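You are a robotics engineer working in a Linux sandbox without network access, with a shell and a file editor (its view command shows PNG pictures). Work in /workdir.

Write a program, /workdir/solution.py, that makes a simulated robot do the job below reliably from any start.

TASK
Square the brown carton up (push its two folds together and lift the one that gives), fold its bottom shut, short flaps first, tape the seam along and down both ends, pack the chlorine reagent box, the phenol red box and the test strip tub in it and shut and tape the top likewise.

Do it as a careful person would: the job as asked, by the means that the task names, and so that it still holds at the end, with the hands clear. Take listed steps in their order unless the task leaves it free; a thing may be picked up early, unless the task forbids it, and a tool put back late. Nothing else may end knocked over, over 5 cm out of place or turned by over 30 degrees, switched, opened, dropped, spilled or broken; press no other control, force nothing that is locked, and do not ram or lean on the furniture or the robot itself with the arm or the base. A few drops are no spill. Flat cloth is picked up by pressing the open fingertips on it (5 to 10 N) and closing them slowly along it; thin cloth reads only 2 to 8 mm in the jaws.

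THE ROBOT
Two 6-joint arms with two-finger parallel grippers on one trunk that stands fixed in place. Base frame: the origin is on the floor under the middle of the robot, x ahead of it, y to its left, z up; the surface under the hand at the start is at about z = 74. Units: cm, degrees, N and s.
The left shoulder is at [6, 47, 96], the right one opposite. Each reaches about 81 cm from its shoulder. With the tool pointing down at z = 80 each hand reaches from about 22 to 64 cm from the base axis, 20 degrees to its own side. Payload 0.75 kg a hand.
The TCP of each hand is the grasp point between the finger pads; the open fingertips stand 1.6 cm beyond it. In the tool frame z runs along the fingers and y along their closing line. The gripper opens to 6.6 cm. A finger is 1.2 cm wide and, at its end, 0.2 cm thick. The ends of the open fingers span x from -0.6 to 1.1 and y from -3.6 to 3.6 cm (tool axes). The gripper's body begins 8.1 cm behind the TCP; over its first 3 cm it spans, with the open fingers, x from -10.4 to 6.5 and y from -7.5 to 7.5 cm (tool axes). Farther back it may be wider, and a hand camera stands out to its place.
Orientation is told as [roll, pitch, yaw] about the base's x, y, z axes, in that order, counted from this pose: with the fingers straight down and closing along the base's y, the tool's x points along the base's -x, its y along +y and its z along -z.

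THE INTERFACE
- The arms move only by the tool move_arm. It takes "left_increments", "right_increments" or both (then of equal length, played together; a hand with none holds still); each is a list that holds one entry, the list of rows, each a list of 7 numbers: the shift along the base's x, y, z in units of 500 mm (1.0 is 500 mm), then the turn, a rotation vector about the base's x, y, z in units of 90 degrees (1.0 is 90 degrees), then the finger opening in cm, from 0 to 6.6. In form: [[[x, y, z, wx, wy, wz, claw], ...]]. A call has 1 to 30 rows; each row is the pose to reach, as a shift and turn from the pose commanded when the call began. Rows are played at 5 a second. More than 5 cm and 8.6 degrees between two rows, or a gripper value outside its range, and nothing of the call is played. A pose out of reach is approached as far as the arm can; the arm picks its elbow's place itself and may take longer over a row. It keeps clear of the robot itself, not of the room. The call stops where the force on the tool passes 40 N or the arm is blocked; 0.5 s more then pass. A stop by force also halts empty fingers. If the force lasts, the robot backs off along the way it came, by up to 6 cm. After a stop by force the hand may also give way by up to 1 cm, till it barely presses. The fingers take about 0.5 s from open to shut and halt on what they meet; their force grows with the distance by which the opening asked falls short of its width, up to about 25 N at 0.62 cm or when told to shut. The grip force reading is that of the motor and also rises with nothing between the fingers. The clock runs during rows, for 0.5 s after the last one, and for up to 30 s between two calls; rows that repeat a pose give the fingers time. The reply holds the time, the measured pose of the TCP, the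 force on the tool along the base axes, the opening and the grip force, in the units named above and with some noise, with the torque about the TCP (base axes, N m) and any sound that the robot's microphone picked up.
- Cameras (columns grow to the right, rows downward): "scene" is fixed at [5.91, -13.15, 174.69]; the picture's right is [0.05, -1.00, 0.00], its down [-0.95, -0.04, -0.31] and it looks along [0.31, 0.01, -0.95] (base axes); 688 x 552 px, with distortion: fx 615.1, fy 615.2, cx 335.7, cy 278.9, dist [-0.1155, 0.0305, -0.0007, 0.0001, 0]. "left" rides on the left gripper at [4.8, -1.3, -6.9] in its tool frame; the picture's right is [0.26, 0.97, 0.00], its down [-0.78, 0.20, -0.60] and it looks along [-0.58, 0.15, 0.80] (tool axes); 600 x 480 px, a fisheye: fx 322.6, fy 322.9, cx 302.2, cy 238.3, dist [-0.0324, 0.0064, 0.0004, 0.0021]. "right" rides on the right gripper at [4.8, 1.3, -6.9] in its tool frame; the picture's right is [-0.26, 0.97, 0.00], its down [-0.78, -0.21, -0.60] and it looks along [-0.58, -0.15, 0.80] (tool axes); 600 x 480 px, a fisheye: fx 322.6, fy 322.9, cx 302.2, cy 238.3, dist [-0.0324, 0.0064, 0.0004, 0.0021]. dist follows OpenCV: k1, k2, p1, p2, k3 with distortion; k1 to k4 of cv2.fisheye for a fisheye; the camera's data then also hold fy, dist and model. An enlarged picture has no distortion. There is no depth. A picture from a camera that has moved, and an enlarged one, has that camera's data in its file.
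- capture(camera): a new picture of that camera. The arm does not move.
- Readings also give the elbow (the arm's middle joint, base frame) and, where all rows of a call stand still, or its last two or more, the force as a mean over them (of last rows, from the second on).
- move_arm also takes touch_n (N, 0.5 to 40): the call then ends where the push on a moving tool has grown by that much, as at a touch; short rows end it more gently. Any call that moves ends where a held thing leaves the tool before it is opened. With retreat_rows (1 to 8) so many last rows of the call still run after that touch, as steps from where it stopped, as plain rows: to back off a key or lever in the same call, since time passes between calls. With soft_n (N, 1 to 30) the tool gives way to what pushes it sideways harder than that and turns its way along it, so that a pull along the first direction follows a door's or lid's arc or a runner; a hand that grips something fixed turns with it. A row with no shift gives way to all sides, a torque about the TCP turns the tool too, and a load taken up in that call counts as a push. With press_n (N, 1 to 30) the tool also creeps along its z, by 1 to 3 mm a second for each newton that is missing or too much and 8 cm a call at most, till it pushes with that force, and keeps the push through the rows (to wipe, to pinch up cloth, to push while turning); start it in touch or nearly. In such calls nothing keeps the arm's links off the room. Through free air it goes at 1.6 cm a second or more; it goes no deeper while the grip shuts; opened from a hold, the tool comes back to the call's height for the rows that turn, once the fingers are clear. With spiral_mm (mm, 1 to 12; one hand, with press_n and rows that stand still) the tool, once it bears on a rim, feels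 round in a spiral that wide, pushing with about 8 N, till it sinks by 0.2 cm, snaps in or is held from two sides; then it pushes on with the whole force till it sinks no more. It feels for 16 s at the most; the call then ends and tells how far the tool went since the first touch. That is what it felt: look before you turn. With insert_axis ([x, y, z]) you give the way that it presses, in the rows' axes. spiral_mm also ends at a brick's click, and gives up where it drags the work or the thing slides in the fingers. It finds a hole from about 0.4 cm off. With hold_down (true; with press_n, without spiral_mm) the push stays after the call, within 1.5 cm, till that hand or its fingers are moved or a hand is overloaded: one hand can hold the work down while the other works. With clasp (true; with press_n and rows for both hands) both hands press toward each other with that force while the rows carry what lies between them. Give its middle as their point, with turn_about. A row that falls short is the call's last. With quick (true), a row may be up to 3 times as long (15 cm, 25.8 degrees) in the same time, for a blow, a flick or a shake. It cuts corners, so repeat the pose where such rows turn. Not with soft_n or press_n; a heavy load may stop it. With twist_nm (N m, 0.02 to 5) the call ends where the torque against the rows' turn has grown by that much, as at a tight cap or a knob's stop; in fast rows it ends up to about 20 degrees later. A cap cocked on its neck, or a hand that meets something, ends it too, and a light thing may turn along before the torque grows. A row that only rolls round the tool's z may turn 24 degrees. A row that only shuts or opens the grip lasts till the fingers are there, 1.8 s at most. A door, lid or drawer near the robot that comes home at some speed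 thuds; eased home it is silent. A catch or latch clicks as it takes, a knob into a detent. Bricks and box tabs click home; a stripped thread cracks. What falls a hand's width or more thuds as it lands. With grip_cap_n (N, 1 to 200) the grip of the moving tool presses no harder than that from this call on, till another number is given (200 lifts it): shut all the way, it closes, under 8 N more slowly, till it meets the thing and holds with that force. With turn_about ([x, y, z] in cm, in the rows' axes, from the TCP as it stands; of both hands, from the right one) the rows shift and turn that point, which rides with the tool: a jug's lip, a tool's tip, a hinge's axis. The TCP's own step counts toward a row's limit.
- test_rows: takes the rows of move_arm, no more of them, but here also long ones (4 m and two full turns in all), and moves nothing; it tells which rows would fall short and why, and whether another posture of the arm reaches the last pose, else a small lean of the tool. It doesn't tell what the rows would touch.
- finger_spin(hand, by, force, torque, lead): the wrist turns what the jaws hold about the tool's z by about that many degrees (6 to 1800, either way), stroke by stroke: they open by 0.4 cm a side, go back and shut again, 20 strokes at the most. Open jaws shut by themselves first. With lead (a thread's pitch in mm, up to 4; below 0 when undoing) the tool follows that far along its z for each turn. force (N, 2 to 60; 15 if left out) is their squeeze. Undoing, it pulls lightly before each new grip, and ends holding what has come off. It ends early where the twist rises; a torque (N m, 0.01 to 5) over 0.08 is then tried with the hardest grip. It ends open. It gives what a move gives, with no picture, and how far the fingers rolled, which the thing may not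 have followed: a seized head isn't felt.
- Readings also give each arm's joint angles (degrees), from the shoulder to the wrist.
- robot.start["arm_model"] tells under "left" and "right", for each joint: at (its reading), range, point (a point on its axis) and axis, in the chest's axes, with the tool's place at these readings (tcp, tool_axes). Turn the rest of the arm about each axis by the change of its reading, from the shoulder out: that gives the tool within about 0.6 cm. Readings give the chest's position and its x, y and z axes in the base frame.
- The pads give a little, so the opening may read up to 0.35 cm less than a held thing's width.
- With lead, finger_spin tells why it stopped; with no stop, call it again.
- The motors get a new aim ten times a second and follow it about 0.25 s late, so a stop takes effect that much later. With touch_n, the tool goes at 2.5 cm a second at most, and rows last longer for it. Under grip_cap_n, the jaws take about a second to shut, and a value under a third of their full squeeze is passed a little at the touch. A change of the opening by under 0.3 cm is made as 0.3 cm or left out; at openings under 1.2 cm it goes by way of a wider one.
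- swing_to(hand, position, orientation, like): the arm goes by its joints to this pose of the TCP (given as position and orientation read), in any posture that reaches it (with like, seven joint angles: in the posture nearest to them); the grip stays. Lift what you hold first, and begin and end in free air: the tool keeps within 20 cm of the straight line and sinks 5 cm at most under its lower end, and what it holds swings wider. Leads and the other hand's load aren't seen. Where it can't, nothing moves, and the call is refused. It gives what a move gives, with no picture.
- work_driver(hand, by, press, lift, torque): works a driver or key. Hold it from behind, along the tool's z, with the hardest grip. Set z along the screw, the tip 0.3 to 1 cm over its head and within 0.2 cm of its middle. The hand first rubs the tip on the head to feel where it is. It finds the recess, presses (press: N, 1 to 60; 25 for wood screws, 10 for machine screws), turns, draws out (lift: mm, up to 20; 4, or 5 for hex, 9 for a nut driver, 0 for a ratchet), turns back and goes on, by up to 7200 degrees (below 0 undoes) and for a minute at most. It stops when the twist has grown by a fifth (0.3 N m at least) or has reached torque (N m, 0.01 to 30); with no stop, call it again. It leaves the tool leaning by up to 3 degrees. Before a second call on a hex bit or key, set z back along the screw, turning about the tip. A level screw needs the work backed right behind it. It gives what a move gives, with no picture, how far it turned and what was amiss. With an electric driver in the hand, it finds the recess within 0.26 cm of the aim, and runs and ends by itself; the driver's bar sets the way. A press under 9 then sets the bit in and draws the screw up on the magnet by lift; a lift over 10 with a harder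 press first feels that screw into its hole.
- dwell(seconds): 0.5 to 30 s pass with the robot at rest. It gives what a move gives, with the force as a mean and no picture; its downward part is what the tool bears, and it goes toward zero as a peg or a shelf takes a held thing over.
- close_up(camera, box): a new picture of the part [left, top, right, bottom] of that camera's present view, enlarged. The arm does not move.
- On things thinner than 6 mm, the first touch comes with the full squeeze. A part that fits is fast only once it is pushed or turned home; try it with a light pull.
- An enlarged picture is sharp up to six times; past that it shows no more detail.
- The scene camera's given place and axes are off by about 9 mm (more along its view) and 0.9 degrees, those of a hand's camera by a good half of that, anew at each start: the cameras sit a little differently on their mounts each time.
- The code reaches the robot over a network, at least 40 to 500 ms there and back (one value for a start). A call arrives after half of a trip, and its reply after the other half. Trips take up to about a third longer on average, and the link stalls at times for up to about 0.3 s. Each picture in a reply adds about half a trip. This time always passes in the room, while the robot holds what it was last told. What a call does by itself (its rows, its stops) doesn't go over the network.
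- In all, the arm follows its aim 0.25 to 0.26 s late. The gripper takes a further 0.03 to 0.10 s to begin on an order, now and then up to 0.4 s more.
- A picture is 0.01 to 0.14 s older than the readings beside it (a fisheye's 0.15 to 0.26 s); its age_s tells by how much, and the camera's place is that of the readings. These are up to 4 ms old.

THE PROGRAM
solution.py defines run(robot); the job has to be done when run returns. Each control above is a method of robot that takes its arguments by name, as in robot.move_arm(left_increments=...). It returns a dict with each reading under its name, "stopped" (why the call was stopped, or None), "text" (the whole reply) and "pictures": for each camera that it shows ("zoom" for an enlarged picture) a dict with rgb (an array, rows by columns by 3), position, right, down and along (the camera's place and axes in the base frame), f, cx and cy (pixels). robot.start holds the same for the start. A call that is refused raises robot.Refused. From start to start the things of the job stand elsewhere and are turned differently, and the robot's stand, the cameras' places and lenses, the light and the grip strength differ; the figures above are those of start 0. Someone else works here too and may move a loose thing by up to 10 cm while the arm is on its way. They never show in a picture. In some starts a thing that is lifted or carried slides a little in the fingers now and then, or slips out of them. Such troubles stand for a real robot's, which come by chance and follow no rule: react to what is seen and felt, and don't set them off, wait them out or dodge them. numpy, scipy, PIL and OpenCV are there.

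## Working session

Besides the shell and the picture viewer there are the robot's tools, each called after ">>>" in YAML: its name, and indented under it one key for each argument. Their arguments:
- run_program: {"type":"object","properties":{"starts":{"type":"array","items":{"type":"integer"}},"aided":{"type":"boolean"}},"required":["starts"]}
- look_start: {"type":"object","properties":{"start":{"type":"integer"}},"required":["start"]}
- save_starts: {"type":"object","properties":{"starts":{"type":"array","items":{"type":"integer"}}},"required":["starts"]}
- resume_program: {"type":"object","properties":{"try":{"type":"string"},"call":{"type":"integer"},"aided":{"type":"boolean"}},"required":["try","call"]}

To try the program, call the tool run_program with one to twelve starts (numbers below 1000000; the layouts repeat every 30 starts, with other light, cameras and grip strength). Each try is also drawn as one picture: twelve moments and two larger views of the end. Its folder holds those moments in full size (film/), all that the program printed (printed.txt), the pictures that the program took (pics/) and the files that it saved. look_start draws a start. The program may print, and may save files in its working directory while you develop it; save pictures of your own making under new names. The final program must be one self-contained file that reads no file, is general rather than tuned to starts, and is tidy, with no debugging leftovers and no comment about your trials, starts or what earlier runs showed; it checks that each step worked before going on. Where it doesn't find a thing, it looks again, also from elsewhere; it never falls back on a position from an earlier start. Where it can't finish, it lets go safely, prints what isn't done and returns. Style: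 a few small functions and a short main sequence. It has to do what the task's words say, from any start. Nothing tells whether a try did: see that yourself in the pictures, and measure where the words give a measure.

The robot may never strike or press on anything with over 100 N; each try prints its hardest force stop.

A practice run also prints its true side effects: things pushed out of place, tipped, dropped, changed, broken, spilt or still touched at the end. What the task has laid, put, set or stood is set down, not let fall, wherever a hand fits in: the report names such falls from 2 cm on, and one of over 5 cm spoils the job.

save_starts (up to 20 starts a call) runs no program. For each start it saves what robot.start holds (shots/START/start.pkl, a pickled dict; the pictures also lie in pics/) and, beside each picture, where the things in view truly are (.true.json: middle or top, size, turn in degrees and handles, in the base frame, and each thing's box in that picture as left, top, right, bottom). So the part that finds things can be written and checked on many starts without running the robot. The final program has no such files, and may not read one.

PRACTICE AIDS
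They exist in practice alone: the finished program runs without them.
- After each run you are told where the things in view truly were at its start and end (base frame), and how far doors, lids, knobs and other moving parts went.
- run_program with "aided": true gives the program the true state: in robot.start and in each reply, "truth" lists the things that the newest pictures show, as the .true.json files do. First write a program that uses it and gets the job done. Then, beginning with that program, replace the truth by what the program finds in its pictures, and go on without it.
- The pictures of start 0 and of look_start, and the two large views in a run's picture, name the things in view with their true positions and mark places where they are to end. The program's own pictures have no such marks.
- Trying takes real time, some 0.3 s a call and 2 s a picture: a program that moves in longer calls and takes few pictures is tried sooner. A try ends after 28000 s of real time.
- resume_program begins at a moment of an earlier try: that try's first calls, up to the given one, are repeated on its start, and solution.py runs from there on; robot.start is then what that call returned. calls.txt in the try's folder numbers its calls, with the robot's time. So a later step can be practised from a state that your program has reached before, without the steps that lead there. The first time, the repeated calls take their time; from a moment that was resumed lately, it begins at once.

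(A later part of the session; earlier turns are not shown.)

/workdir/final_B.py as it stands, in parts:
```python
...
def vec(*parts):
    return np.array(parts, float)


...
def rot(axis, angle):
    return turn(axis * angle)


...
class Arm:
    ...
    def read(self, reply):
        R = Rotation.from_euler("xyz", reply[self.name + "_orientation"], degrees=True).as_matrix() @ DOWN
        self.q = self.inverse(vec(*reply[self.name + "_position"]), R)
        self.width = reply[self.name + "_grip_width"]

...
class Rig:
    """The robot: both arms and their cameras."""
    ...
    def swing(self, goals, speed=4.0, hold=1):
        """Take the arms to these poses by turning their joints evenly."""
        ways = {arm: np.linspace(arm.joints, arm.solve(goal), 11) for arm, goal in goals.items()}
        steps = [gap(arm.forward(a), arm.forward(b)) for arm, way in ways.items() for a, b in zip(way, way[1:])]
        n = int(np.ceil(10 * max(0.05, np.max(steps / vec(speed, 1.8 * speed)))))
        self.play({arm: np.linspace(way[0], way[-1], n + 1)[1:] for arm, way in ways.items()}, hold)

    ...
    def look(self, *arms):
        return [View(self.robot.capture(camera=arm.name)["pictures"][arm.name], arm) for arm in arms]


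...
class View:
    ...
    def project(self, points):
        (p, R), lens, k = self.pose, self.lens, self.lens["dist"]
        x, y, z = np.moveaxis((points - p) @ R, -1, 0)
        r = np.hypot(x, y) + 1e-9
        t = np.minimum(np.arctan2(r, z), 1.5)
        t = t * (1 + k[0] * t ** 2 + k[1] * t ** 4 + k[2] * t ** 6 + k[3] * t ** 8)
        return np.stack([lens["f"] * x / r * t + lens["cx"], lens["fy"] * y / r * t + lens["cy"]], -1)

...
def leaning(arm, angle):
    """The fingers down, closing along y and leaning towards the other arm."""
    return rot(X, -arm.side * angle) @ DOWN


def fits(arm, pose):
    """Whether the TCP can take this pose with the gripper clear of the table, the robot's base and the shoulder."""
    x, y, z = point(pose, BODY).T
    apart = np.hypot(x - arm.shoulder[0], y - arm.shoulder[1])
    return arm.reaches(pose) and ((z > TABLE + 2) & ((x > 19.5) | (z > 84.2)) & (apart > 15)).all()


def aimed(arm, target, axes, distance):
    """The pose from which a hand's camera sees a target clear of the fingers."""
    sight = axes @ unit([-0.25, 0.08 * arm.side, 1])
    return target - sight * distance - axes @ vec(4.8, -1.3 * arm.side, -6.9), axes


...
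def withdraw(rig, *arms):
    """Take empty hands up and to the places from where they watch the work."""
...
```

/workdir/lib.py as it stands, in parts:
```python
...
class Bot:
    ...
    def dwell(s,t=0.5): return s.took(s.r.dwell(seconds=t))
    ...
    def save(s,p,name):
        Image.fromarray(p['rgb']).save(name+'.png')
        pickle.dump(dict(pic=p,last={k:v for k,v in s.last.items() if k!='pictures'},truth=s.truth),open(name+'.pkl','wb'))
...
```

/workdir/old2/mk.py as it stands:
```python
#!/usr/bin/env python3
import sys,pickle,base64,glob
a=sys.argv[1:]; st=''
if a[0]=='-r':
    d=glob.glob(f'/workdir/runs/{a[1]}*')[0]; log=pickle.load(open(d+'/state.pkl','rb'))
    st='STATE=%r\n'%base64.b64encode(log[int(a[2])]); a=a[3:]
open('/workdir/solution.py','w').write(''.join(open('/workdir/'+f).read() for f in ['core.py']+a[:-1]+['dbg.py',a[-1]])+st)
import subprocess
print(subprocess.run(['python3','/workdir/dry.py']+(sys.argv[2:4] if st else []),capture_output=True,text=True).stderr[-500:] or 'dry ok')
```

View /workdir/v/m.jpg

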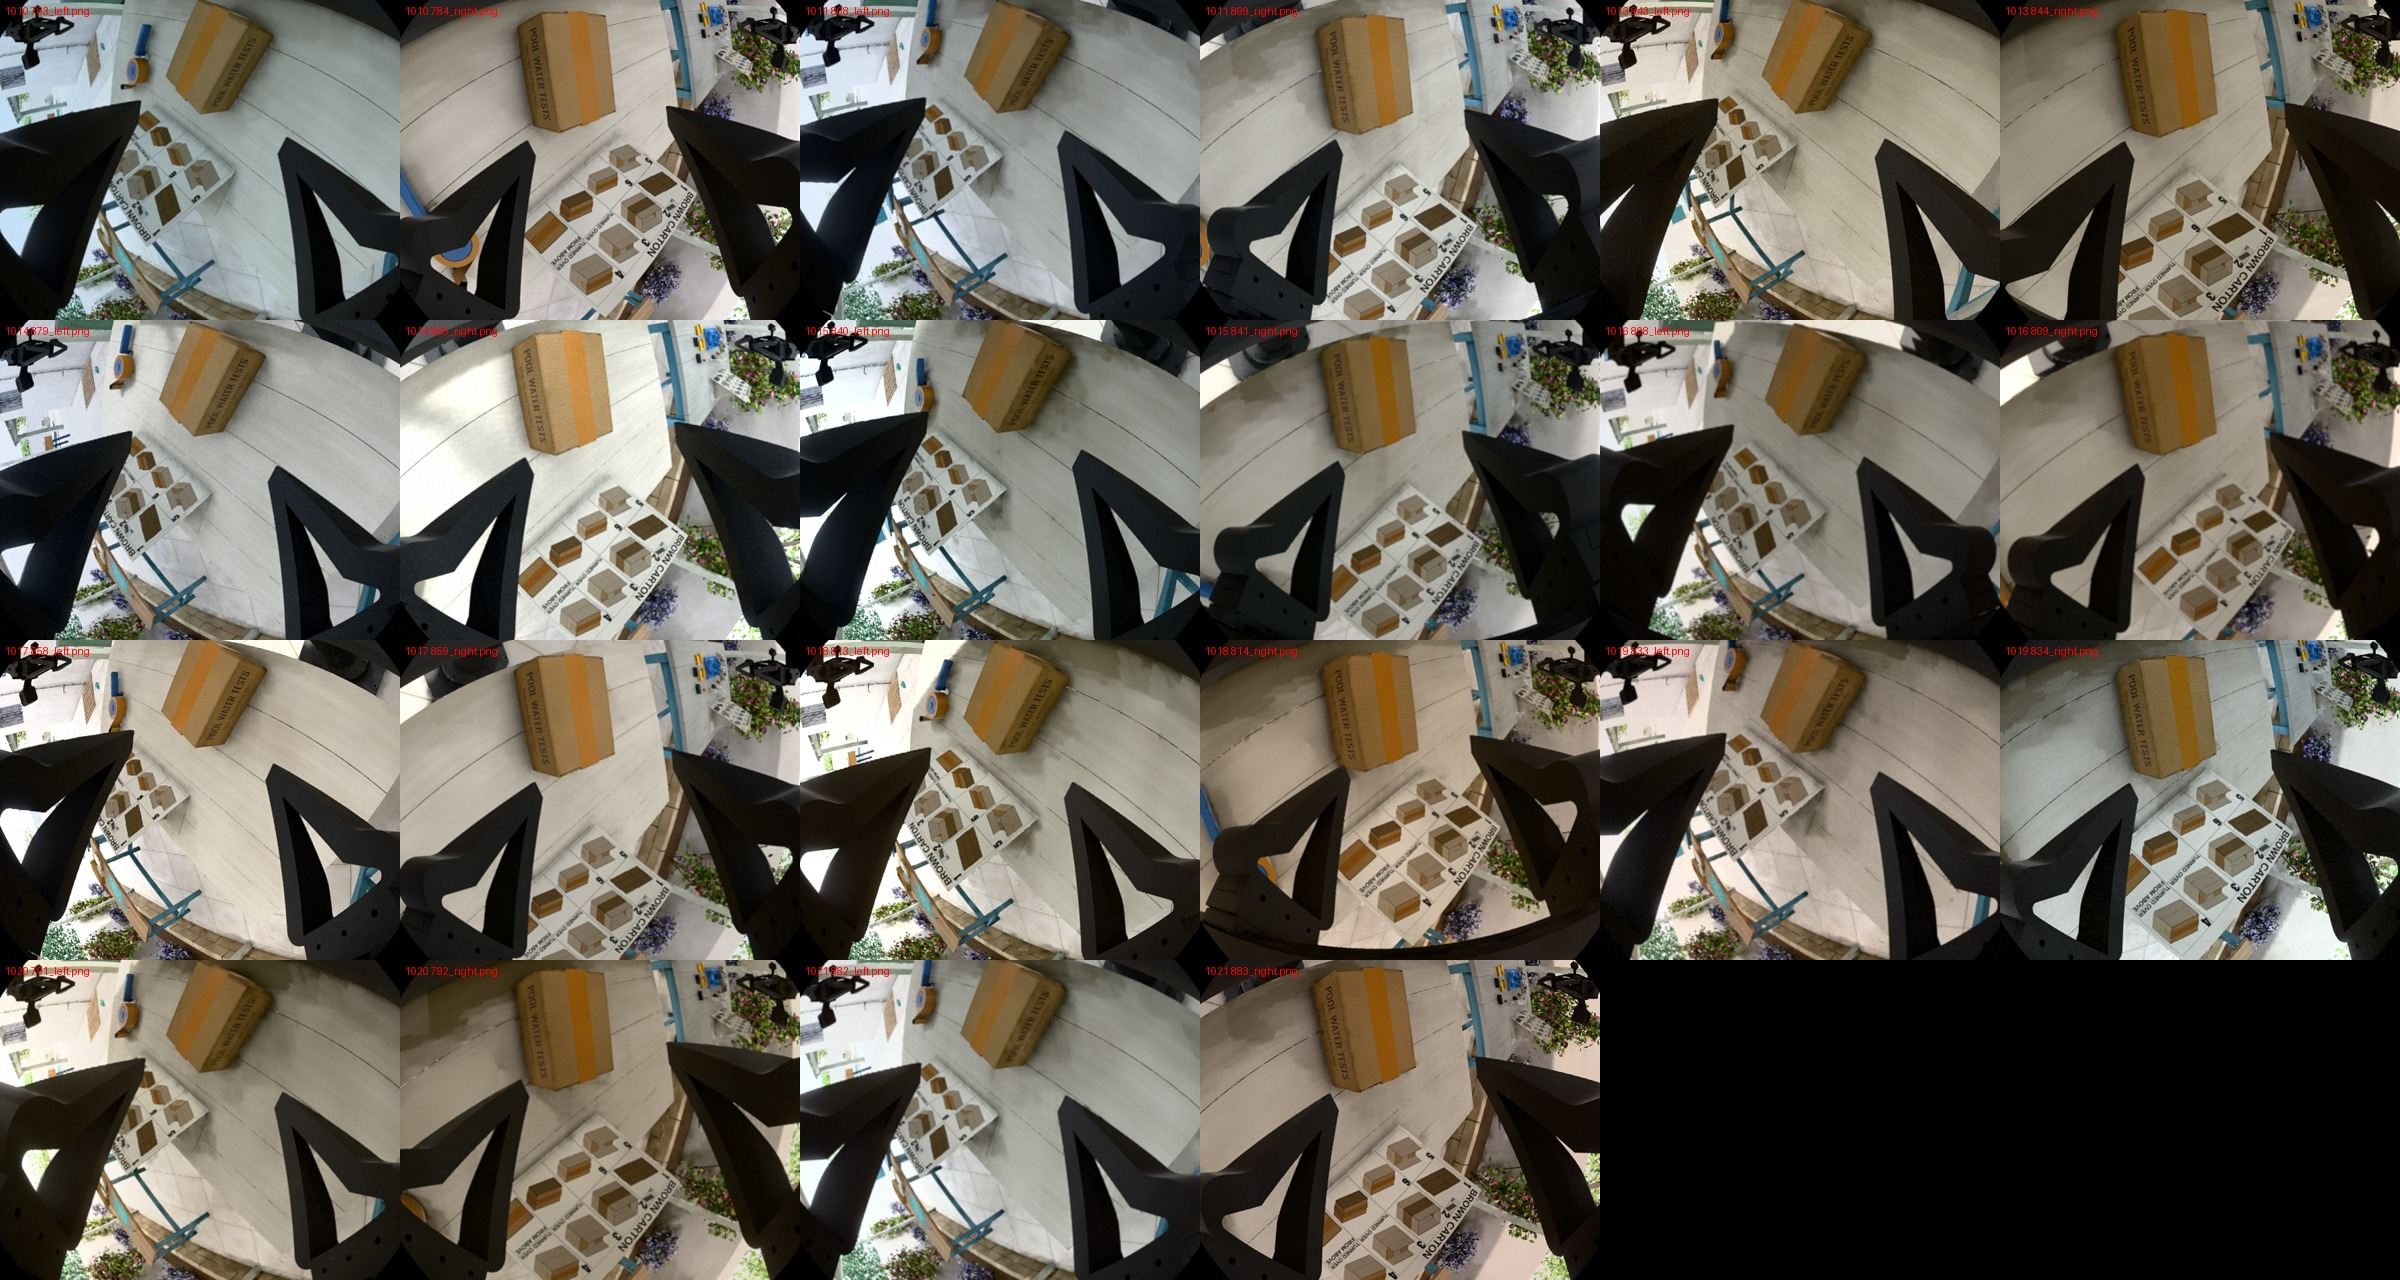

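```bash
cd /workdir; sed -n 1436,1641p solution.py
```

```text
def roll_wall(rig, carton, end, force, stations):
    """Roll over the far (1) or the near (-1) end wall, through these heights and leans of the roller.

    Gives what was heard on the way to the wall, and then to each of them.
    """
    def wall(off, height, lean):
        return roller(carton, (end * (12.7 + off), ASIDE[end], height), lean)

    (left, right), out = rig.arms, carton.facing(ZERO, np.eye(3))[1][:, 0] * end
    for off in (1.2, 2, 2.8):
        rig.go(right, wall(off, *stations[0]), speed=1, hold=1)
        if right.error[2] < 0.4:  # or else the gun's nose hangs on the edge
            break
    depth, heard = force * (0.26 if end > 0 else 0.1), [rig.listen()]  # the gun gives in the fingers
    for station in stations:
        rig.move({right: [wall(-depth, *station)], left: [left.aim]},
                 push={right: -out * force, left: out * 3 - Z * HOLDING}, speed=0.4, hold=2)
        heard.append(rig.listen())
    rig.move({right: [wall(0.3, *stations[-1])], left: [left.aim]}, push={right: ZERO, left: -Z * HOLDING}, speed=0.5)
    return heard


def tape_far_end(rig, carton):
    """Begin the strip halfway down the far wall. Where the roller leaves the bottom's strip, the tape snaps first."""
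    rig.go(rig.right, roller(carton, (14.5, ASIDE[1], -5), 9), speed=1.5, hold=1)
    rig.settle(rig.right)
    *_, low, high = roll_wall(rig, carton, 1, 8.5, [(-5.5, -2), (-2.5, 2), (0, 5)])
    if low[-1:] != ["rip"] or "snap" in high or ("snap" not in low and carton.hinge == ON_BOTTOM):
        raise Trouble("the tape does not stick to the far end")


def tape_seam(rig, carton):
    """Roll the tape on along the seam, the left hand making way. Gives the roller's height there."""
    def seam(along, height, lean=11):
        return roller(carton, (along, ASIDE[0], height), lean)

    def finger(*place):
        return carton.facing(place, leaning(left, 45) @ rot(Z, 135))

    left, right = rig.arms
    rig.go(right, seam(12.8, 2.6, 9), seam(11.6, 3.7), seam(9.2, 3.7), speed=0.6, hold=1)
    rig.bear(right, -Z * 8, 4)
    top = right.aim[0][2] - TABLE - carton.hinge
    rig.go(right, seam(1, top), speed=0.4, hold=1)
    rig.go(left, raised(left.aim, 3), finger(-8, 12, 5), push=ZERO)
    rig.go(right, seam(-10, top), speed=0.4, hold=1)
    carton.x[6:], left.grip = 90, 0
    rig.go(left, finger(5, 12, 5), finger(5, 3.5, 3), finger(5, 3.5, 1), speed=2)
    rig.bear(left, -Z * HOLDING, 3)
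    rig.go(right, seam(-11.6, top), speed=0.4, hold=1)
    rig.go(right, seam(-11.6, top + 0.6), push=ZERO, speed=0.5)
    rig.go(right, seam(-12, top + 0.8, 50), seam(-13.6, top, 55), speed=1.2)
    heard = rig.listen()
    if len(heard) < 5 or "snap" in heard:
        raise Trouble("the tape does not stick to the seam")
    return top


def tape_near_end(rig, carton, top):
    """Carry the strip on down the near wall."""
    for force in (7.5, 8.5, 9):
        early, high, low = roll_wall(rig, carton, -1, force, [(top - 3.5, 57), (top - 6.6, 57)])
        heard = high or low[:1]
        if "snap" in early + heard:
            break
        if heard and rig.right.error[2] < 1.2:
            return
    raise Trouble("the tape does not go on down the near end")


def lay_strip(rig, carton, gun):
    """Lay one strip up the far end, along the seam and down the near end."""
    hold_shut(rig, carton)
    bring_gun(rig, carton)
    try:
        carton.passes += 1
        tape_far_end(rig, carton)
        tape_near_end(rig, carton, tape_seam(rig, carton))
        carton.taped = True
    finally:
        clear_gun(rig, carton)


def tape(rig, carton, gun):
    """Tape the upper flaps shut. A gun that has slipped from the hand is brought back to its place."""
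    watch(rig, carton)
    while gun.home or not carton.taped:
        with wielding(rig, gun):
            if not carton.taped:
                lay_strip(rig, carton, gun)
    watch(rig, carton, afresh=True)
    carton.taped = min(carton.x[6:]) > 75
    if not carton.taped:
        raise Trouble("the tape does not hold the flaps down")


# ---------------------------------------------------------------- packing

FLOOR = 0.75  # of the carton, over the table
SLANT = rot(Y, -26) @ DOWN  # at this lean the gripper fits between the long flaps


def filled(rig, carton):
    """Look into the carton. Gives the area, in square cm, that is far brighter than its brown floor."""
    arm = rig.left
    rig.swing({arm: aimed(arm, vec(*carton.x[:2] - (1, 0), TABLE + 4), rot(Y, 10) @ leaning(arm, 12), 27)}, hold=2)
    view, = rig.look(arm)
    floor = np.stack(np.meshgrid(np.arange(-7, 7, 0.5), np.arange(-10.5, 10.5, 0.5), 2), -1)[:, :, 0]
    colours = sample(view.colours, view.project(point(carton.pose, floor)))
    return np.sum((colours > np.median(colours, axis=(0, 1)) * (1.7, 2, 2) + 0.025).any(-1)) / 4


def lower_in(rig, carton, item, stations):
    """Lower the item in the hand into the carton at the first of these places along it, and go on to the others.

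    The gripper is nearly as long as the carton, so the item in the hand has to shove another to the end.
    """
    def inside(along, height, across=2.5):
        return carton.facing((along, -across, FLOOR + height - carton.hinge), rot(Z, -90) @ SLANT)

    arm = rig.left
    rig.shift(arm, Z * 23)
    rig.swing({arm: inside(0, 26, 3.3)}, speed=3, hold=2)
    check_stayed(rig, carton, rig.right)
    rig.settle(arm)
    rig.go(arm, inside(0, 9.5, 3.3), inside(stations[0], 8.5), speed=1.5, hold=1)
    rig.settle(arm)
    rig.go(arm, *[inside(along, 5) for along in stations], inside(stations[-1], max(item.nape + 0.3, 3.7)),
           speed=0.8, hold=2)
    rig.clench(arm, item.width + 1)
    rig.go(arm, inside(stations[-1], 7), inside(0, 9.5, 3.3), inside(0, 21, 3.3), speed=2)


def pack(rig, carton, items, stations):
    """Pack the first of these items."""
    item = items[0]
    for _ in range(3):
        swivel(rig, carton, TURNED)
        area = filled(rig, carton)
        if area > carton.filled_before.get(item.name, np.inf) + 10:
            return
        clear_table(rig, carton, items)
        item.x[2] *= not item.round
        withdraw(rig, rig.right)
        spot = vec(max(0, item.length / 2 - 3.2), 0, item.nape)
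        holds = [(rot(Z, flip) @ spot, rot(Z, flip) @ SLANT) for flip in (0, 180)]
        with holding(rig, rig.left, item, min(holds, key=lambda hold: abs(backed(item.at(*hold), 10)[0][0] - 41))):
            carton.filled_before[item.name] = area
            lower_in(rig, carton, item, stations)
    raise Trouble(f"the {item.name} is not in the carton")


def work(rig, carton, items, gun):
    return [("find the carton", calibrate, carton),
            ("set the items aside", clear_table, carton, items),
            ("slide the carton into place", drag, carton),
            ("square the carton up", square, carton),
            ("stand the carton bottom up", stand, carton),
            ("fold the short bottom flaps", fold_short_flaps, carton),
            ("fold the long bottom flaps", fold_long_flaps, carton),
            ("tape the bottom", tape, carton, gun),
            ("turn the carton over", turn_over, carton),
            ("pack the chlorine reagent box", pack, carton, items, [-3]),
            ("pack the phenol red box", pack, carton, items[1:], [3, -3.4, 3.3]),
            ("pack the test strip tub", pack, carton, items[2:], [-2.4, -1.9]),
            ("fold the short top flaps", fold_short_flaps, carton),
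            ("fold the long top flaps", fold_long_flaps, carton),
            ("tape the top", tape, carton, gun)]


def recover(rig):
    """Let go and get clear. What a hand still holds is first lowered till it rests."""
    for arm in rig.arms:
        arm.load = ZERO
        if arm.held:
            with suppress(Trouble):
                rig.bear(arm, -Z * 2, 35)
        with suppress(Trouble):
            rig.clench(arm, OPEN)
            rig.go(arm, backed(arm.aim, 2.5), push=ZERO)
    with suppress(Trouble):
        withdraw(rig, *rig.arms)


def attempt(rig, step, *things):
    """Do a step, and begin it anew where it fails."""
    for remaining in reversed(range(8)):
        try:
            return step(rig, *things)
        except (Trouble, rig.robot.Refused):
            recover(rig)
            if not remaining:
                raise


def run(robot):
    rig = Rig(robot)
    steps = work(rig, Carton(), contents(), Gun())
    for i, (_, step, *things) in enumerate(steps):
        try:
            attempt(rig, step, *things)
        except (Trouble, robot.Refused) as trouble:
            print(f"Stopped, because {trouble}. Not done:", "; ".join(name for name, *_ in steps[i:]))
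            return
```

```bash
cd /workdir; ls; echo; cat dbg.py | head -120; echo; cat mk.py; for s in 1010 1011 1012 1013 1014 1015 1016 1017 1018 1019 1020 1021; do echo $s $(tail -1 runs/143_start$s/calls.txt | cut -c1-100); done
```

```text
an20.py
an21.py
an22.py
an23.py
an24.py
an25.py
an26.py
an27.py
an28.py
an29.py
an30.py
an31.py
an32.py
an33.py
an34.py
an35.py
an36.py
an37.py
an40.py
an41.py
an42.py
an43.py
an44.py
an45.py
an46.py
an47.py
an50.py
an51.py
an52.py
an53.py
an54.py
an55.py
an56.py
an57.py
an58.py
an59.py
an60.py
an61.py
an62.py
an63.py
an64.py
an65.py
an66.py
an67.py
an68.py
an69.py
an70.py
an71.py
an72.py
an73.py
an74.py
an75.py
an76.py
an77.py
an78.py
an79.py
an80.py
an81.py
an82.py
an83.py
an84.py
an85.py
an86.py
an87.py
core.py
dbg.py
dev.py
dry.py
dry_extra.py
e1.py
ed.py
final_A.py
final_B.py
hub.py
job.py
kin.py
lg
lib.py
main.py
mk.py
mk.sh
mont.py
ms
off.py
old
old2
old3
old4
old5
pics
reg.py
reg2.py
runs
see.py
shots
solution.py
st.py
start0
tab.py
tl
tr_
v
x.py
x1.py
x10.py
x11.py
x12.py
x13.py
x14.py
x2.py
x20.py
x21.py
x22.py
x23.py
x3.py
x4.py
x5.py
x6.py
x7.py
x8.py
x9.py
xs.py


# ---- dev harness
import pickle, base64, time, traceback, sys
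from PIL import Image
np.set_printoptions(precision=2,suppress=True,linewidth=200)
class D: known={}; fresh=set(); base=0; calls=0; log={}; last=None; t=0; finds=0; heard=[]; shots=0
LOG=sys.stdout if 'dry' in __import__('os').getcwd() else open('log.txt','w')
def say(*a): print(f'[{D.base+D.calls}]',' '.join(' '.join(str(x) for x in a).split()).replace('[ ','[').replace('. ',' ').replace('.]',']').replace(' ]',']'),file=LOG,flush=True)
class Spy:
    def __init__(s,r): s.r=r; s.start=r.start; s.Refused=r.Refused; s.see(r.start)
    def see(s,r):
        if 'truth' in r: D.known.update({t['name']:t for t in r['truth']}); D.fresh={t['name'] for t in r['truth']}
        if 'left_position' in r: D.last={k:v for k,v in r.items() if k!='pictures'}
        h=[l[7:] for l in r.get('text','').split('\n') if l.startswith('heard')]; D.heard+=h
        if r.get('stopped'): say('STOP',r['stopped'][:130])
        elif ' short' in r.get('text',''): say('TEXT',[l[:200] for l in r['text'].split('\n') if 'short' in l])
    def __getattr__(s,n):
        def f(**k):
            r=getattr(s.r,n)(**k); D.calls+=1
            if D.calls>globals().get('CAP',1e9): say('CAP'); raise SystemExit
            s.see(r); return r
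        return f
def flaps():
    fl={}
    for n,t in D.known.items():
        n=n.split()
        if n[0]=='brown' and 'now' in t:
            k=''.join(w[0] for w in n[2:]); fl['W' if k[1]=='w' else k[:2]]=180-t['now'] if k=='bw' else t['now']
    return ' '.join(f'{k}={v:.0f}' for k,v in sorted(fl.items()) if abs(v)>0.7)
def true_x(th):
    t=D.known.get({'carton':'brown carton','tape gun':'blue tape gun'}.get(th.name,th.name))
    if not t: return None
    if th.name!='carton': return vec(*t['centre'][:2],t['yaw'])
    if len(th.x)==4: return vec(*t['centre'][:2],t['yaw']+90)
    l,r=(D.known.get(f'brown carton {s} wall') for s in ('left','right'))
    if l and r:
        l,r=vec(*l['centre']),vec(*r['centre']); return vec(*(l+r)[:2]/2,th.x[2]+wrap(heading(l-r)-90-th.x[2],180))
def line(tag='',*arms):
    o=tag
    for a in arms: o+=f" {a.name[0].upper()}{a.pose[0].round(1)} e{a.error.round(1)} F{np.round(D.last[a.name+'_force'])}"+(f" w{a.width}" if a.grip<6.6 else '')
    t=D.known.get('brown carton'); h=D.heard[:]; D.heard.clear()
    say(o,f"C{t['centre']} y{t['yaw']:.0f} t{t['tilt']}" if t else '',flaps(),h or '')
def keep(file,views,**k):
    pickle.dump(dict(views=[(dict(v.lens,rgb=cv2.imencode('.jpg',v.lens['rgb'],[1,95])[1]),v.arm.name,v.q,v.arm.errors) for v in views],whites={v.arm.name:v.arm.whites[:15] for v in views},known=D.known,**k),open(file+'.pkl','wb'))
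_fit=fit
def fit(*a,**k):
    x,D.support=_fit(*a,**k)
    D.fitx=x; D.best=max(getattr(D,'best',0),D.support)
    if len(x)>20: say('calib',D.support.round(2),len(a[0]),'L',x[3:18].round(1),'R',x[18:].round(1)); keep('calib',a[0])
    return x,D.support
_find=Thing.find
def find(th,views,*a,**k):
    x0=th.x.copy(); n=f'f{D.base+D.calls:04d}'; keep(n,views,name=th.name,x=x0,hinge=getattr(th,'hinge',None)); D.best=0
    try: r=_find(th,views,*a,**k)
    except Trouble: say('NOT FOUND',th.name,round(float(D.best),2),true_x(th)); raise
    t=true_x(th); d='?' if t is None else np.r_[th.x[:2]-t[:2],0 if 'tub' in th.name else wrap(th.x[2]-t[2])].round(1)
    if th.name=='carton' and t is not None: D.gauge=vec(*d[:2],0)
    say('find',th.name[:6],''.join(v.arm.name[0] for v in views),th.x.round(1),'err',d,f's{D.best:.2f} moved {r:.1f}',flaps() if th.name=='carton' else '',*[h for h in D.heard if '=' in h]); D.heard[:]=[h for h in D.heard if '=' not in h]; return r
Thing.find=find
_stayed=Thing.stayed
def stayed(th,views):
    keep(f'f{D.base+D.calls:04d}',views,name=th.name,x=th.x,hinge=getattr(th,'hinge',None)); r=_stayed(th,views)
    if not r or D.support<0.7: say('stayed',r,round(float(D.support),2),(D.fitx-th.x).round(1))
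    return r
Thing.stayed=stayed
_recover=recover
def recover(rig):
    e=sys.exc_info()[1]; say('TROUBLE',e,[f.name for f in traceback.extract_tb(e.__traceback__)][1:4] if e else ''); line('',*rig.arms)
    if globals().get('STRICT'): raise SystemExit
    _recover(rig)
_play=Rig.play
def play(rig,tracks,*a,**k):
    for arm,rows in tracks.items():
        for q in rows:
            if (q<JOINT_RANGE[:,0]-3).any() or (q>JOINT_RANGE[:,1]+3).any(): say('RANGE',arm.name,q.round(0),[f.name for f in traceback.extract_stack()][-5:-1]); break
    _play(rig,tracks,*a,**k); st=traceback.extract_stack(); fs=[f for f in st if f.name in TRACE]
    if fs and 'brown carton' in D.known and not any(f.name in ('withdraw','swing','settle','rise') for f in st):
        f=fs[-1]; c=D.things[0]; t=true_x(c); P=c.pose; o=f'{f.name[:6]}:{(f.line or "")[4:22]}|'
        for arm in tracks: o+=f" {arm.name[0].upper()}{((arm.pose[0]-P[0])@P[1]).round(2)} e{(arm.error@P[1]).round(1)} F{np.round(D.last[arm.name+'_force'])}"+(f" w{arm.width}" if arm.grip<6.6 else '')
        h=D.heard[:]; D.heard.clear(); tt=D.known['brown carton']
        say(o,'C',np.r_[((vec(*t[:2],74)-P[0])@P[1])[:2],wrap(t[2]-c.x[2])].round(1) if t is not None else '',f"z{tt['centre'][2]} t{tt['tilt']}",flaps(),h or '')
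Rig.play=play; TRACE=()
def snap(rig,c,name=None,at=None,half=90):
    v=rig.look(c)[0]; p=v.lens
    if at is not None:
        u,w=v.project(vec(*at)); H,W=p['rgb'].shape[:2]; hv=half*H/W; u=np.clip(u,half,W-half); w=np.clip(w,hv,H-hv)
        p=rig.robot.close_up(camera=c.name,box=[int(u-half),int(w-hv),int(u+half),int(w+hv)])['pictures']['zoom']
    if name is None: name=f'a{D.shots:02d}'; D.shots+=1
    Image.fromarray(p['rgb']).save(name+'.png'); keep(name,[v]); return v
def mark(rig,things,tag):
    st=([{k:v for k,v in o.__dict__.items() if k not in('model','robot','stand','left','right','arms')} for o in (rig.left,rig.right,rig,*things)],D.known,D.base+D.calls,D.last)
    D.log[tag]=pickle.dumps(st); pickle.dump(D.log,open('state.pkl','wb'))
def run(robot):
    st=pickle.loads(base64.b64decode(STATE)) if 'STATE' in globals() else None
    if 'STATES' in globals() and 'dry' not in __import__('os').getcwd():
        pics=robot.start.get('pictures',{}); S=[pickle.loads(base64.b64decode(s)) for s in STATES]
        def miss(s):
            if 'left_position' in robot.start: return abs(s[3]['clock']-robot.start['clock'])*0.01+norm(vec(*s[3]['left_position'])-robot.start['left_position'])+norm(vec(*s[3]['right_position'])-robot.start['right_position'])
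            return abs(s[3]['clock']-robot.start['clock'])
        me=__import__('os').getcwd(); say('cwd',me,list(robot.start)[:6],robot.start.get('text','')[:200])
        k=[i for i,t in enumerate(TRIES) if me.endswith('start'+t.split('start')[-1])]
        st=S[k[0]] if k else min(S,key=miss)
    if st and 'left_position' not in robot.start: robot.start=dict(st[3],**robot.start)
    robot=Spy(robot); rig=Rig(robot); carton,items,gun=Carton(),contents(),Gun(); things=[carton,*items,gun]
    if st:
        for o,d in zip((rig.left,rig.right,rig,*things),[d for d in st[0] if set(d)!={'errors'}]): o.__dict__.update(d)
        D.known,D.base=st[1],st[2]; carton.taped=getattr(carton,'taped',False); carton.passes=getattr(carton,'passes',0); rig.sounds=[]
        if len(gun.x)==3: gun.x=np.r_[gun.x,20]; gun.spread=np.r_[gun.spread,12]
        if len(carton.x)==7: carton.x=np.insert(carton.x,3,88); carton.spread=np.r_[carton.spread,12]
        if len(carton.x)>4: carton.model=standing(carton.hinge)
    D.rig,D.things=rig,things
    steps=work(rig,carton,items,gun)
    try:
        for i,(name,step,*args) in enumerate(steps):
            if i<FIRST: continue
            mark(rig,things,i); say(f'== {i} {name} t={D.last["clock"]:.0f}')
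            if i>LAST: break
            attempt(rig,step,*args)
        else: mark(rig,things,len(steps)); say(f'== end t={D.last["clock"]:.0f}')
        if 'extra' in globals(): extra(rig,carton,items,gun)

#!/usr/bin/env python3
"""mk.py [-r TRY STEP] [-l LAST] [-s] [extra.py]"""
import sys,pickle,base64,glob,subprocess
a=sys.argv[1:]; tail='FIRST,LAST=0,99\n'; first=0; last=99; st=''; ex=''; dry=[]
while a:
    k=a.pop(0)
    if k=='-r':
        d=glob.glob(f'/workdir/runs/{a.pop(0)}*')[0]; tag=a.pop(0); tag=int(tag) if tag.isdigit() else tag; b=pickle.load(open(d+'/state.pkl','rb'))[tag]
        first=tag if isinstance(tag,int) else 99; st+='STATE=%r\n'%base64.b64encode(b); print('resume',d.split('/')[-1],'call',pickle.loads(b)[2]); dry=[d.split('start')[-1]]
    elif k=='-R':
        first=int(a.pop(0)); S=[]
        T=a.pop(0).split(','); st+='TRIES=%r\n'%T
        for t in T:
            d=glob.glob(f'/workdir/runs/{t}')[0]; b=pickle.load(open(d+'/state.pkl','rb'))[first]; S.append(base64.b64encode(b)); print('resume',t,'call',pickle.loads(b)[2]); dry=[d.split('start')[-1]]
        st+='STATES=%r\nSTATE=STATES[-1]\n'%S
    elif k=='-l': last=int(a.pop(0))
    elif k=='-t': st+='TRACE=%r\n'%a.pop(0).split(',')
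    elif k=='-c': st+='CAP=%d\n'%int(a.pop(0))
    elif k=='-s': st+='STRICT=1\n'
    else: ex+=open(k).read()
src=''.join(open('/workdir/'+f).read() for f in ('core.py','see.py','job.py','main.py','dbg.py'))+ex+f'FIRST,LAST={first},{last}\n'+st
open('/workdir/solution.py','w').write(src)
r=subprocess.run(['python3','/workdir/dry.py']+dry,capture_output=True,text=True); print(r.stdout[-1500:],r.stderr[-1200:])
1010 725 1394.1 s capture
1011 750 1365.8 s capture
1012 637 1276.2 s move_arm
1013 783 1574.0 s capture
1014 820 1533.3 s capture
1015 778 1575.6 s capture
1016 748 1529.1 s capture
1017 796 1729.3 s capture
1018 755 1459.2 s capture
1019 773 1425.6 s capture
1020 731 1474.1 s capture
1021 820 1571.1 s capture
```

```bash
cd /workdir; ls -lt x*.py | head -12; grep -l "snap(" x*.py; for f in $(grep -l "snap(" x*.py | xargs ls -t | head -2); do echo "--- $f"; cat $f; done; sed -n 215,242p solution.py; sed -n 335,350p solution.py; sed -n 655,696p solution.py; sed -n 755,830p solution.py
```

```text
-rw-r--r-- 1 agent agent  829 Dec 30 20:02 x23.py
-rw-r--r-- 1 agent agent 1355 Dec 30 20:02 x22.py
-rw-r--r-- 1 agent agent  803 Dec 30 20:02 x21.py
-rw-r--r-- 1 agent agent 1991 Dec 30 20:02 x20.py
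-rw-r--r-- 1 agent agent   15 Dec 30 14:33 xs.py
-rw-r--r-- 1 agent agent 1569 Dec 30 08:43 x1.py
-rw-r--r-- 1 agent agent  822 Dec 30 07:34 x14.py
-rw-r--r-- 1 agent agent 1020 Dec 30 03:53 x13.py
-rw-r--r-- 1 agent agent  139 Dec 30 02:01 x12.py
-rw-r--r-- 1 agent agent  375 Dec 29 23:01 x11.py
-rw-r--r-- 1 agent agent  552 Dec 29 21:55 x10.py
-rw-r--r-- 1 agent agent 1344 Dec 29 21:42 x9.py
x.py
x10.py
x13.py
x2.py
x3.py
x5.py
x7.py
x9.py
--- x13.py
_ro=roller
def roller(carton,place,lean,*a): return _ro(carton,vec(*place)+Y*getattr(D,'dy',0),lean,*a)
def shots(rig,carton):
    rig.go(rig.right,roller(carton,(12.8,0,2.6),9),roller(carton,(11.6,0,3.7),11),roller(carton,(9.2,0,3.7),11),speed=0.6,hold=2)
    snap(rig,rig.right); p=rig.robot.capture(camera='scene')['pictures']['scene']
    t=carton.facing((9,0,6),DOWN)[0]-p['position']; z=t@p['along']; u,v=p['cx']+p['f']*(t@p['right'])/z,p['cy']+p['f']*(t@p['down'])/z
    p=rig.robot.close_up(camera='scene',box=[int(u-100),int(v-80),int(u+100),int(v+80)])['pictures']['zoom']; Image.fromarray(p['rgb']).save(f'a{D.shots:02d}.png'); D.shots+=1
    snap(rig,rig.left); gtrue(rig,'SHOT')
def tape_far_end(rig,carton):
    if LOG is sys.stdout: raise SystemExit
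    rig.go(rig.right,roller(carton,(14.5,0,2.6),9)); shots(rig,carton); rig.go(rig.right,roller(carton,(14.5,0,3.6),9))
    D.dy=1.4; h=roll_wall(rig,carton,1,8,[(-5.5,-2),(-2.5,2),(0,5)]); say('PASS',h); D.dy=0
    shots(rig,carton)
    raise SystemExit
--- x10.py
def tape_shots(rig,carton):
    c=carton; top=c.facing(ZERO,np.eye(3)); left,right=rig.arms
    for arm,loc,f,i in ((right,(-11,0,-3),55,20),(right,(11,0,-3),-35,50),(left,(0,0,0),0,20)):
        t=point(top,loc)
        for d in (24,28,33):
            pose=aimed(arm,t,rot(Y,-f)@leaning(arm,i),d)
            if fits(arm,pose): rig.swing({arm:pose},hold=2); snap(rig,arm,at=t,half=170); withdraw(rig,arm); break

_to=turn_over
def turn_over(rig,carton): tape_shots(rig,carton); _to(rig,carton)
def extra(rig,carton,items,gun): tape_shots(rig,carton)
    """The robot: both arms and their cameras."""

    def __init__(self, robot):
        self.robot = robot
        self.left, self.right = self.arms = Arm("left", robot.start), Arm("right", robot.start)
        self.sounds = []

    @property
    def free(self):
        return [arm for arm in self.arms if not arm.load.any()]

    def take(self, reply):
        for line in reply["text"].splitlines():
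            self.sounds += re.findall("rip|snap", line) if line.startswith("heard") else []
        stop = reply["stopped"] or ""
        hindrance = "" if "left the tool" in stop else stop
        if "hand out of reach" in reply["text"]:
            hindrance = "a pose is out of reach"
        for arm in self.arms:
            arm.read(reply)
            if arm.held and (arm.width < 1.5 or f"({arm.name} hand): the held thing left" in stop):
                hindrance, arm.held.upset = f"the {arm.held.name} has slipped from the hand", True
                arm.held, arm.load = None, ZERO
        if hindrance:
            for arm in self.arms:
                arm.rebase()
            raise Trouble(hindrance)

        return sounds

    def look(self, *arms):
        return [View(self.robot.capture(camera=arm.name)["pictures"][arm.name], arm) for arm in arms]


# ---------------------------------------------------------------- pictures

CARD, MAGENTA, ORANGE, TEAL, BLUE = (37, 0.075), (-12, 0.06), (33, 0.07), (185, 0.09), (-144, 0.09)  # hue, strength
CORNERS = np.array(list(product((0, 1), repeat=3)), float)
EDGES = np.array([[i, j] for i in range(8) for j in range(i) if np.abs(CORNERS[i] - CORNERS[j]).sum() == 1])
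GRID = np.stack(np.meshgrid(np.arange(14, 72, 0.5), np.arange(-85, 50, 0.5), TABLE), -1)[:, :, 0]
MOST_BENT = 100  # no fold of the carton rests at a greater angle
SLIVER = 3.5  # stripes of a silhouette that are narrower than so many pixels do not show

# shape(x) gives a thing's blocks for x = (x, y, yaw, ...); the last `blanks` of them hide its tints from above.
        return moved


class Carton(Thing):
    """The carton. While it lies, it has no hinge height."""

    def __init__(self):
        super().__init__("carton", 2)
        self.appears(Model(lying_shape, (CARD,), 0), (0, -7.5, 1), 900, (-30, 0, 30))
        self.hinge, self.taped, self.passes, self.filled_before = None, False, 0, {}

    def stands(self, x, y, yaw, hinge):
        """Take it to stand here, with the hinges of its upright flaps at this height over the table."""
        super().__init__("carton", 88, 0, 0, 0, 0)
        self.appears(standing(hinge), (0, 0, hinge), 700, (-30, 0, 30))
        self.x[:3], self.hinge, self.taped, self.passes = (x, y, yaw), hinge, False, 0

    def facing(self, local, axes):
        """A pose from the middle of its hinges' plane, with y towards its left wall."""
        return within(raised(on_table(*self.x[:2], wrap(self.x[2], 90)), self.hinge), local, axes)


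class Loose(Thing):
    """Something that is carried. Once upset, it may lie rolled about its length by any of its rolls."""

    upset = False

    def make_out(self, views, afresh=False):
        """Find it, whichever way up it lies."""
        def support(roll):
            self.lie(roll)
            return self.seek(views)[1]

        if self.upset:
            self.lie(max(self.rolls, key=support))
        self.find(views, afresh)


class Item(Loose):
    """Something to pack. Without a length it is round."""

    proof, doubt, bounds, squeeze = 0.42, 0.6, ((18, -32), (64, 50)), 10
LEANS = [(0, 25), (0, 55), (35, 10), (0, -5)]  # forward and inward, of a hand that looks at the table
NEAR_LEANS = [(-30, 25), (-30, -10), (-25, 50)]  # near the robot few of those have room


def leaning(arm, angle):
    """The fingers down, closing along y and leaning towards the other arm."""
    return rot(X, -arm.side * angle) @ DOWN


def fits(arm, pose):
    """Whether the TCP can take this pose with the gripper clear of the table, the robot's base and the shoulder."""
    x, y, z = point(pose, BODY).T
    apart = np.hypot(x - arm.shoulder[0], y - arm.shoulder[1])
    return arm.reaches(pose) and ((z > TABLE + 2) & ((x > 19.5) | (z > 84.2)) & (apart > 15)).all()


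def aimed(arm, target, axes, distance):
    """The pose from which a hand's camera sees a target clear of the fingers."""
    sight = axes @ unit([-0.25, 0.08 * arm.side, 1])
    return target - sight * distance - axes @ vec(4.8, -1.3 * arm.side, -6.9), axes


def set_hand(arm, opening, tip=ZERO):
    arm.grip, arm.tip = opening, tip


def rise(rig, *arms, height=103):
    """Take the hands straight up, as far as they reach."""
    routes = {}
    for arm in arms:
        poses = [raised(arm.aim, lift) for lift in np.arange(0, height - arm.aim[0][2], 1)]
        routes[arm] = [arm.aim, *filter(arm.reaches, poses)][-1:]
    rig.move(routes, push=dict.fromkeys(arms, ZERO))


def withdraw(rig, *arms):
    """Take empty hands up and to the places from where they watch the work."""
    rise(rig, *arms)
    for arm in arms:
        set_hand(arm, OPEN)
    rig.swing({arm: aimed(arm, WORK, leaning(arm, 48), 46) for arm in arms}, hold=2)
    for arm in arms:
        arm.resync()


def watch(rig, thing, afresh=False):
    withdraw(rig, *rig.arms)
    thing.find(rig.look(*rig.arms), afresh)


def check_stayed(rig, thing, *arms):
    if not thing.stayed(rig.look(*arms)):
        raise Trouble(f"the {thing.name} was moved")


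def hover(rig, thing, goals, height):
    """Bring the tips over their goals, make sure that the thing is still there, and lower them nearly."""
    rig.swing({arm: raised(goal, height) for arm, goal in goals.items()}, hold=2)
    check_stayed(rig, thing, *rig.free)
    rig.move({arm: [raised(goal, 1.5)] for arm, goal in goals.items()}, hold=1)
    rig.settle(*goals)


def survey(rig, arm, place, leans, known=(), distance=38):
    """Pictures of a place on the table with the hand leaning forward and inward, the known things left out."""
    views = []
    for forward, inward in leans:
        pose = aimed(arm, vec(*place, TABLE), rot(Y, -forward) @ leaning(arm, inward), distance)
        if fits(arm, pose):
            rig.swing({arm: pose}, hold=2)
            views += rig.look(arm)
    for view, other in product(views, known):
        view.ignore(other)
    return views
```

```bash
cd /workdir; grep -n "ON_BOTTOM" final_B.py | head -3; grep -n "^TURNED\|^WORK" final_B.py; cat > insp.py <<'E'


def run(robot):
    from PIL import Image
    robot.start = dict(robot.start, **robot.dwell(seconds=0.5))
    rig = Rig(robot)
    known = {t['name']: t for t in robot.capture(camera='scene')['truth']}
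    known.update({t['name']: t for t in robot.capture(camera='right')['truth']})
    walls = sorted((vec(*known[f'brown carton {s} wall']['centre']) for s in ('left', 'right')), key=lambda p: p[0])
    print({k: v['centre'] for k, v in known.items() if 'flap' not in k})
    arm = rig.right
    for name, t, leans in (('near', walls[0], [(55, 20), (50, 35), (45, 10)]), ('far', walls[1], [(-45, 50), (-35, 50), (-35, 40)])):
        for (f, i), d in product(leans, (24, 28, 33)):
            pose = aimed(arm, t + Z * 2, rot(Y, -f) @ leaning(arm, i), d)
            if fits(arm, pose):
                rig.swing({arm: pose}, hold=2)
                v = rig.look(arm)[0]
                u, w = v.project(t)
                u, w = np.clip(u, 150, 450), np.clip(w, 120, 360)
                p = robot.close_up(camera='right', box=[int(u - 150), int(w - 120), int(u + 150), int(w + 120)])['pictures']['zoom']
                Image.fromarray(p['rgb']).save(name + '.png')
                withdraw(rig, arm)
                break
E
cat final_B.py insp.py > solution.py; python3 -c "import ast;ast.parse(open('solution.py').read())"
```

```text
1108:ON_FLAPS, ON_BOTTOM = 17.7, 10.5  # the heights of the upper hinges
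1197:    carton.stands(*TURNED, ON_BOTTOM)
1465:    if low[-1:] != ["rip"] or "snap" in high or ("snap" not in low and carton.hinge == ON_BOTTOM):
752:WORK = vec(40, -2, 84)
```

>>> resume_program:
  try: "143_start1021"
  call: 820
  aided: true

```text
start 1021: the program crashed; ended at 1573 s after 3 calls; force stops 0; side effects: none; picture: runs/144_start1021/film.png
truly, at the start (base frame, cm): brown carton middle [39.1, -16.7, 74.2], turned -90.0 degrees; chlorine reagent box middle [30.0, 9.6, 75.7], turned 127.0 degrees; brown carton inside top [34.6, -16.7, 81.8], turned -90.0 degrees; phenol red box middle [43.3, 10.4, 75.5], turned -88.0 degrees; test strip tub middle [54.2, -1.8, 76.2], turned 62.0 degrees; brown carton back wall middle [39.1, -31.7, 75.1], turned to 178.0 degrees (shut 90.0, open 0.0); brown carton back top flap middle [48.0, -31.7, 75.1], turned to 0.0 degrees (shut 90.0, open 0.0); brown carton front top flap middle [48.0, -16.7, 74.2], turned to 0.0 degrees (shut 90.0, open 0.0); brown carton back bottom flap middle [30.2, -31.7, 75.1], turned to 0.0 degrees (shut 90.0, open 0.0); brown carton left top flap middle [47.6, -13.2, 74.8], turned to 0.0 degrees (shut 90.0, open 0.0); brown carton left wall middle [39.1, -13.2, 74.8], turned to 2.0 degrees (shut 90.0, open 0.0); brown carton front bottom flap middle [30.2, -16.7, 74.2], turned to 0.0 degrees (shut 90.0, open 0.0); brown carton left bottom flap middle [30.6, -13.2, 74.8], turned to 0.0 degrees (shut 90.0, open 0.0); leaflet middle [76.0, -24.2, 87.3], turned -90.0 degrees; blue tape gun middle [40.5, -58.8, 76.9], turned 10.0 degrees
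truly, at the end (base frame, cm): brown carton middle [37.5, 1.4, 79.2], turned -11.0 degrees; chlorine reagent box middle [44.2, -8.0, 76.4], turned 76.0 degrees; brown carton inside top [36.0, -6.1, 74.8], turned -11.0 degrees; phenol red box middle [33.3, -4.4, 76.1], turned -102.0 degrees; test strip tub middle [38.4, -5.3, 76.8], turned 165.0 degrees; brown carton back top flap middle [35.4, -9.9, 84.3], turned to 90.2 degrees (shut 90.0, open 0.0); brown carton back wall middle [34.6, -13.7, 79.2], turned to 90.5 degrees (shut 90.0, open 0.0); brown carton right top flap middle [43.3, -7.6, 83.9], turned to 90.0 degrees (shut 90.0, open 0.0); brown carton left top flap middle [28.9, -4.7, 83.9], turned to 90.0 degrees (shut 90.0, open 0.0); brown carton front top flap middle [36.8, -2.3, 84.3], turned to 90.3 degrees (shut 90.0, open 0.0); brown carton right wall middle [47.1, -8.3, 79.2], turned to 89.5 degrees (shut 90.0, open 0.0); brown carton left wall middle [25.1, -4.0, 79.2], turned to 89.5 degrees (shut 90.0, open 0.0); brown carton back bottom flap middle [35.4, -9.9, 74.2], turned to 90.0 degrees (shut 90.0, open 0.0); brown carton left bottom flap middle [28.9, -4.7, 74.5], turned to 89.7 degrees (shut 90.0, open 0.0); brown carton front bottom flap middle [36.8, -2.3, 74.2], turned to 90.0 degrees (shut 90.0, open 0.0)
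truly, parts that move: brown carton back wall turns from 90 (shut) to 0 (open) degrees: 178 at the start, 45 to 178 on the way, 90.5 at the end; brown carton back top flap turns from 90 (shut) to 0 (open) degrees: 0 at the start, -3.4 to 90.4 on the way, 90.2 at the end; brown carton front top flap turns from 90 (shut) to 0 (open) degrees: 0 at the start, -6.6 to 90.4 on the way, 90.3 at the end; brown carton back bottom flap turns from 90 (shut) to 0 (open) degrees: 0 at the start, -0.7 to 90.4 on the way, 90 at the end; brown carton left top flap turns from 90 (shut) to 0 (open) degrees: 0 at the start, 0 to 146.1 on the way, 90 at the end; brown carton left wall turns from 90 (shut) to 0 (open) degrees: 2 at the start, 2 to 135 on the way, 89.5 at the end; brown carton front bottom flap turns from 90 (shut) to 0 (open) degrees: 0 at the start, -1.5 to 90.4 on the way, 90 at the end; brown carton left bottom flap turns from 90 (shut) to 0 (open) degrees: 0 at the start, 0 to 145.6 on the way, 89.7 at the end
Traceback (most recent call last):
  File "solution.py", line 1651, in run
    print({k: v['centre'] for k, v in known.items() if 'flap' not in k})
              ~^^^^^^^^^^
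KeyError: 'centre'
```

```bash
cd /workdir; sed -i "/print({k: v/d" insp.py; cat final_B.py insp.py > solution.py
```

```text
(no output)
```

>>> resume_program:
  try: "143_start1021"
  call: 820
  aided: true

```text
start 1021: the program ran to its end; ended at 1595 s after 13 calls; force stops 0; side effects: none; picture: runs/145_start1021/film.png
truly, at the start (base frame, cm): brown carton middle [39.1, -16.7, 74.2], turned -90.0 degrees; chlorine reagent box middle [30.0, 9.6, 75.7], turned 127.0 degrees; brown carton inside top [34.6, -16.7, 81.8], turned -90.0 degrees; phenol red box middle [43.3, 10.4, 75.5], turned -88.0 degrees; test strip tub middle [54.2, -1.8, 76.2], turned 62.0 degrees; brown carton back wall middle [39.1, -31.7, 75.1], turned to 178.0 degrees (shut 90.0, open 0.0); brown carton back top flap middle [48.0, -31.7, 75.1], turned to 0.0 degrees (shut 90.0, open 0.0); brown carton front top flap middle [48.0, -16.7, 74.2], turned to 0.0 degrees (shut 90.0, open 0.0); brown carton back bottom flap middle [30.2, -31.7, 75.1], turned to 0.0 degrees (shut 90.0, open 0.0); brown carton left top flap middle [47.6, -13.2, 74.8], turned to 0.0 degrees (shut 90.0, open 0.0); brown carton left wall middle [39.1, -13.2, 74.8], turned to 2.0 degrees (shut 90.0, open 0.0); brown carton front bottom flap middle [30.2, -16.7, 74.2], turned to 0.0 degrees (shut 90.0, open 0.0); brown carton left bottom flap middle [30.6, -13.2, 74.8], turned to 0.0 degrees (shut 90.0, open 0.0); leaflet middle [76.0, -24.2, 87.3], turned -90.0 degrees; blue tape gun middle [40.5, -58.8, 76.9], turned 10.0 degrees
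truly, at the end (base frame, cm): brown carton middle [37.5, 1.4, 79.2], turned -11.0 degrees; chlorine reagent box middle [44.2, -8.0, 76.4], turned 76.0 degrees; brown carton back top flap middle [35.4, -9.9, 84.3], turned to 90.2 degrees (shut 90.0, open 0.0); brown carton back wall middle [34.6, -13.7, 79.2], turned to 90.5 degrees (shut 90.0, open 0.0); brown carton right top flap middle [43.3, -7.6, 83.9], turned to 90.0 degrees (shut 90.0, open 0.0); brown carton left top flap middle [28.9, -4.7, 83.9], turned to 90.0 degrees (shut 90.0, open 0.0); brown carton front top flap middle [36.8, -2.3, 84.3], turned to 90.3 degrees (shut 90.0, open 0.0); brown carton right wall middle [47.1, -8.3, 79.2], turned to 89.5 degrees (shut 90.0, open 0.0); brown carton left wall middle [25.1, -4.0, 79.2], turned to 89.5 degrees (shut 90.0, open 0.0); brown carton back bottom flap middle [35.4, -9.9, 74.2], turned to 90.0 degrees (shut 90.0, open 0.0); brown carton right bottom flap middle [43.3, -7.6, 74.5], turned to 89.7 degrees (shut 90.0, open 0.0)
truly, parts that move: brown carton back wall turns from 90 (shut) to 0 (open) degrees: 178 at the start, 90.5 to 178 on the way, 90.5 at the end; brown carton back top flap turns from 90 (shut) to 0 (open) degrees: 0 at the start, 0 to 90.2 on the way, 90.2 at the end; brown carton front top flap turns from 90 (shut) to 0 (open) degrees: 0 at the start, 0 to 90.3 on the way, 90.3 at the end; brown carton back bottom flap turns from 90 (shut) to 0 (open) degrees: 0 at the start, 0 to 90 on the way, 90 at the end; brown carton left top flap turns from 90 (shut) to 0 (open) degrees: 0 at the start, 0 to 90 on the way, 90 at the end; brown carton left wall turns from 90 (shut) to 0 (open) degrees: 2 at the start, 2 to 89.5 on the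 way, 89.5 at the end; brown carton front bottom flap turns from 90 (shut) to 0 (open) degrees: 0 at the start, 0 to 0 on the way, 0 at the end; brown carton left bottom flap turns from 90 (shut) to 0 (open) degrees: 0 at the start, 0 to 0 on the way, 0 at the end
```

```bash
cd /workdir; cp final_B.py solution.py; ls runs/145*
```

```text
calls.txt
far.png
film
film.png
near.png
pics
printed.txt
solution.py
```

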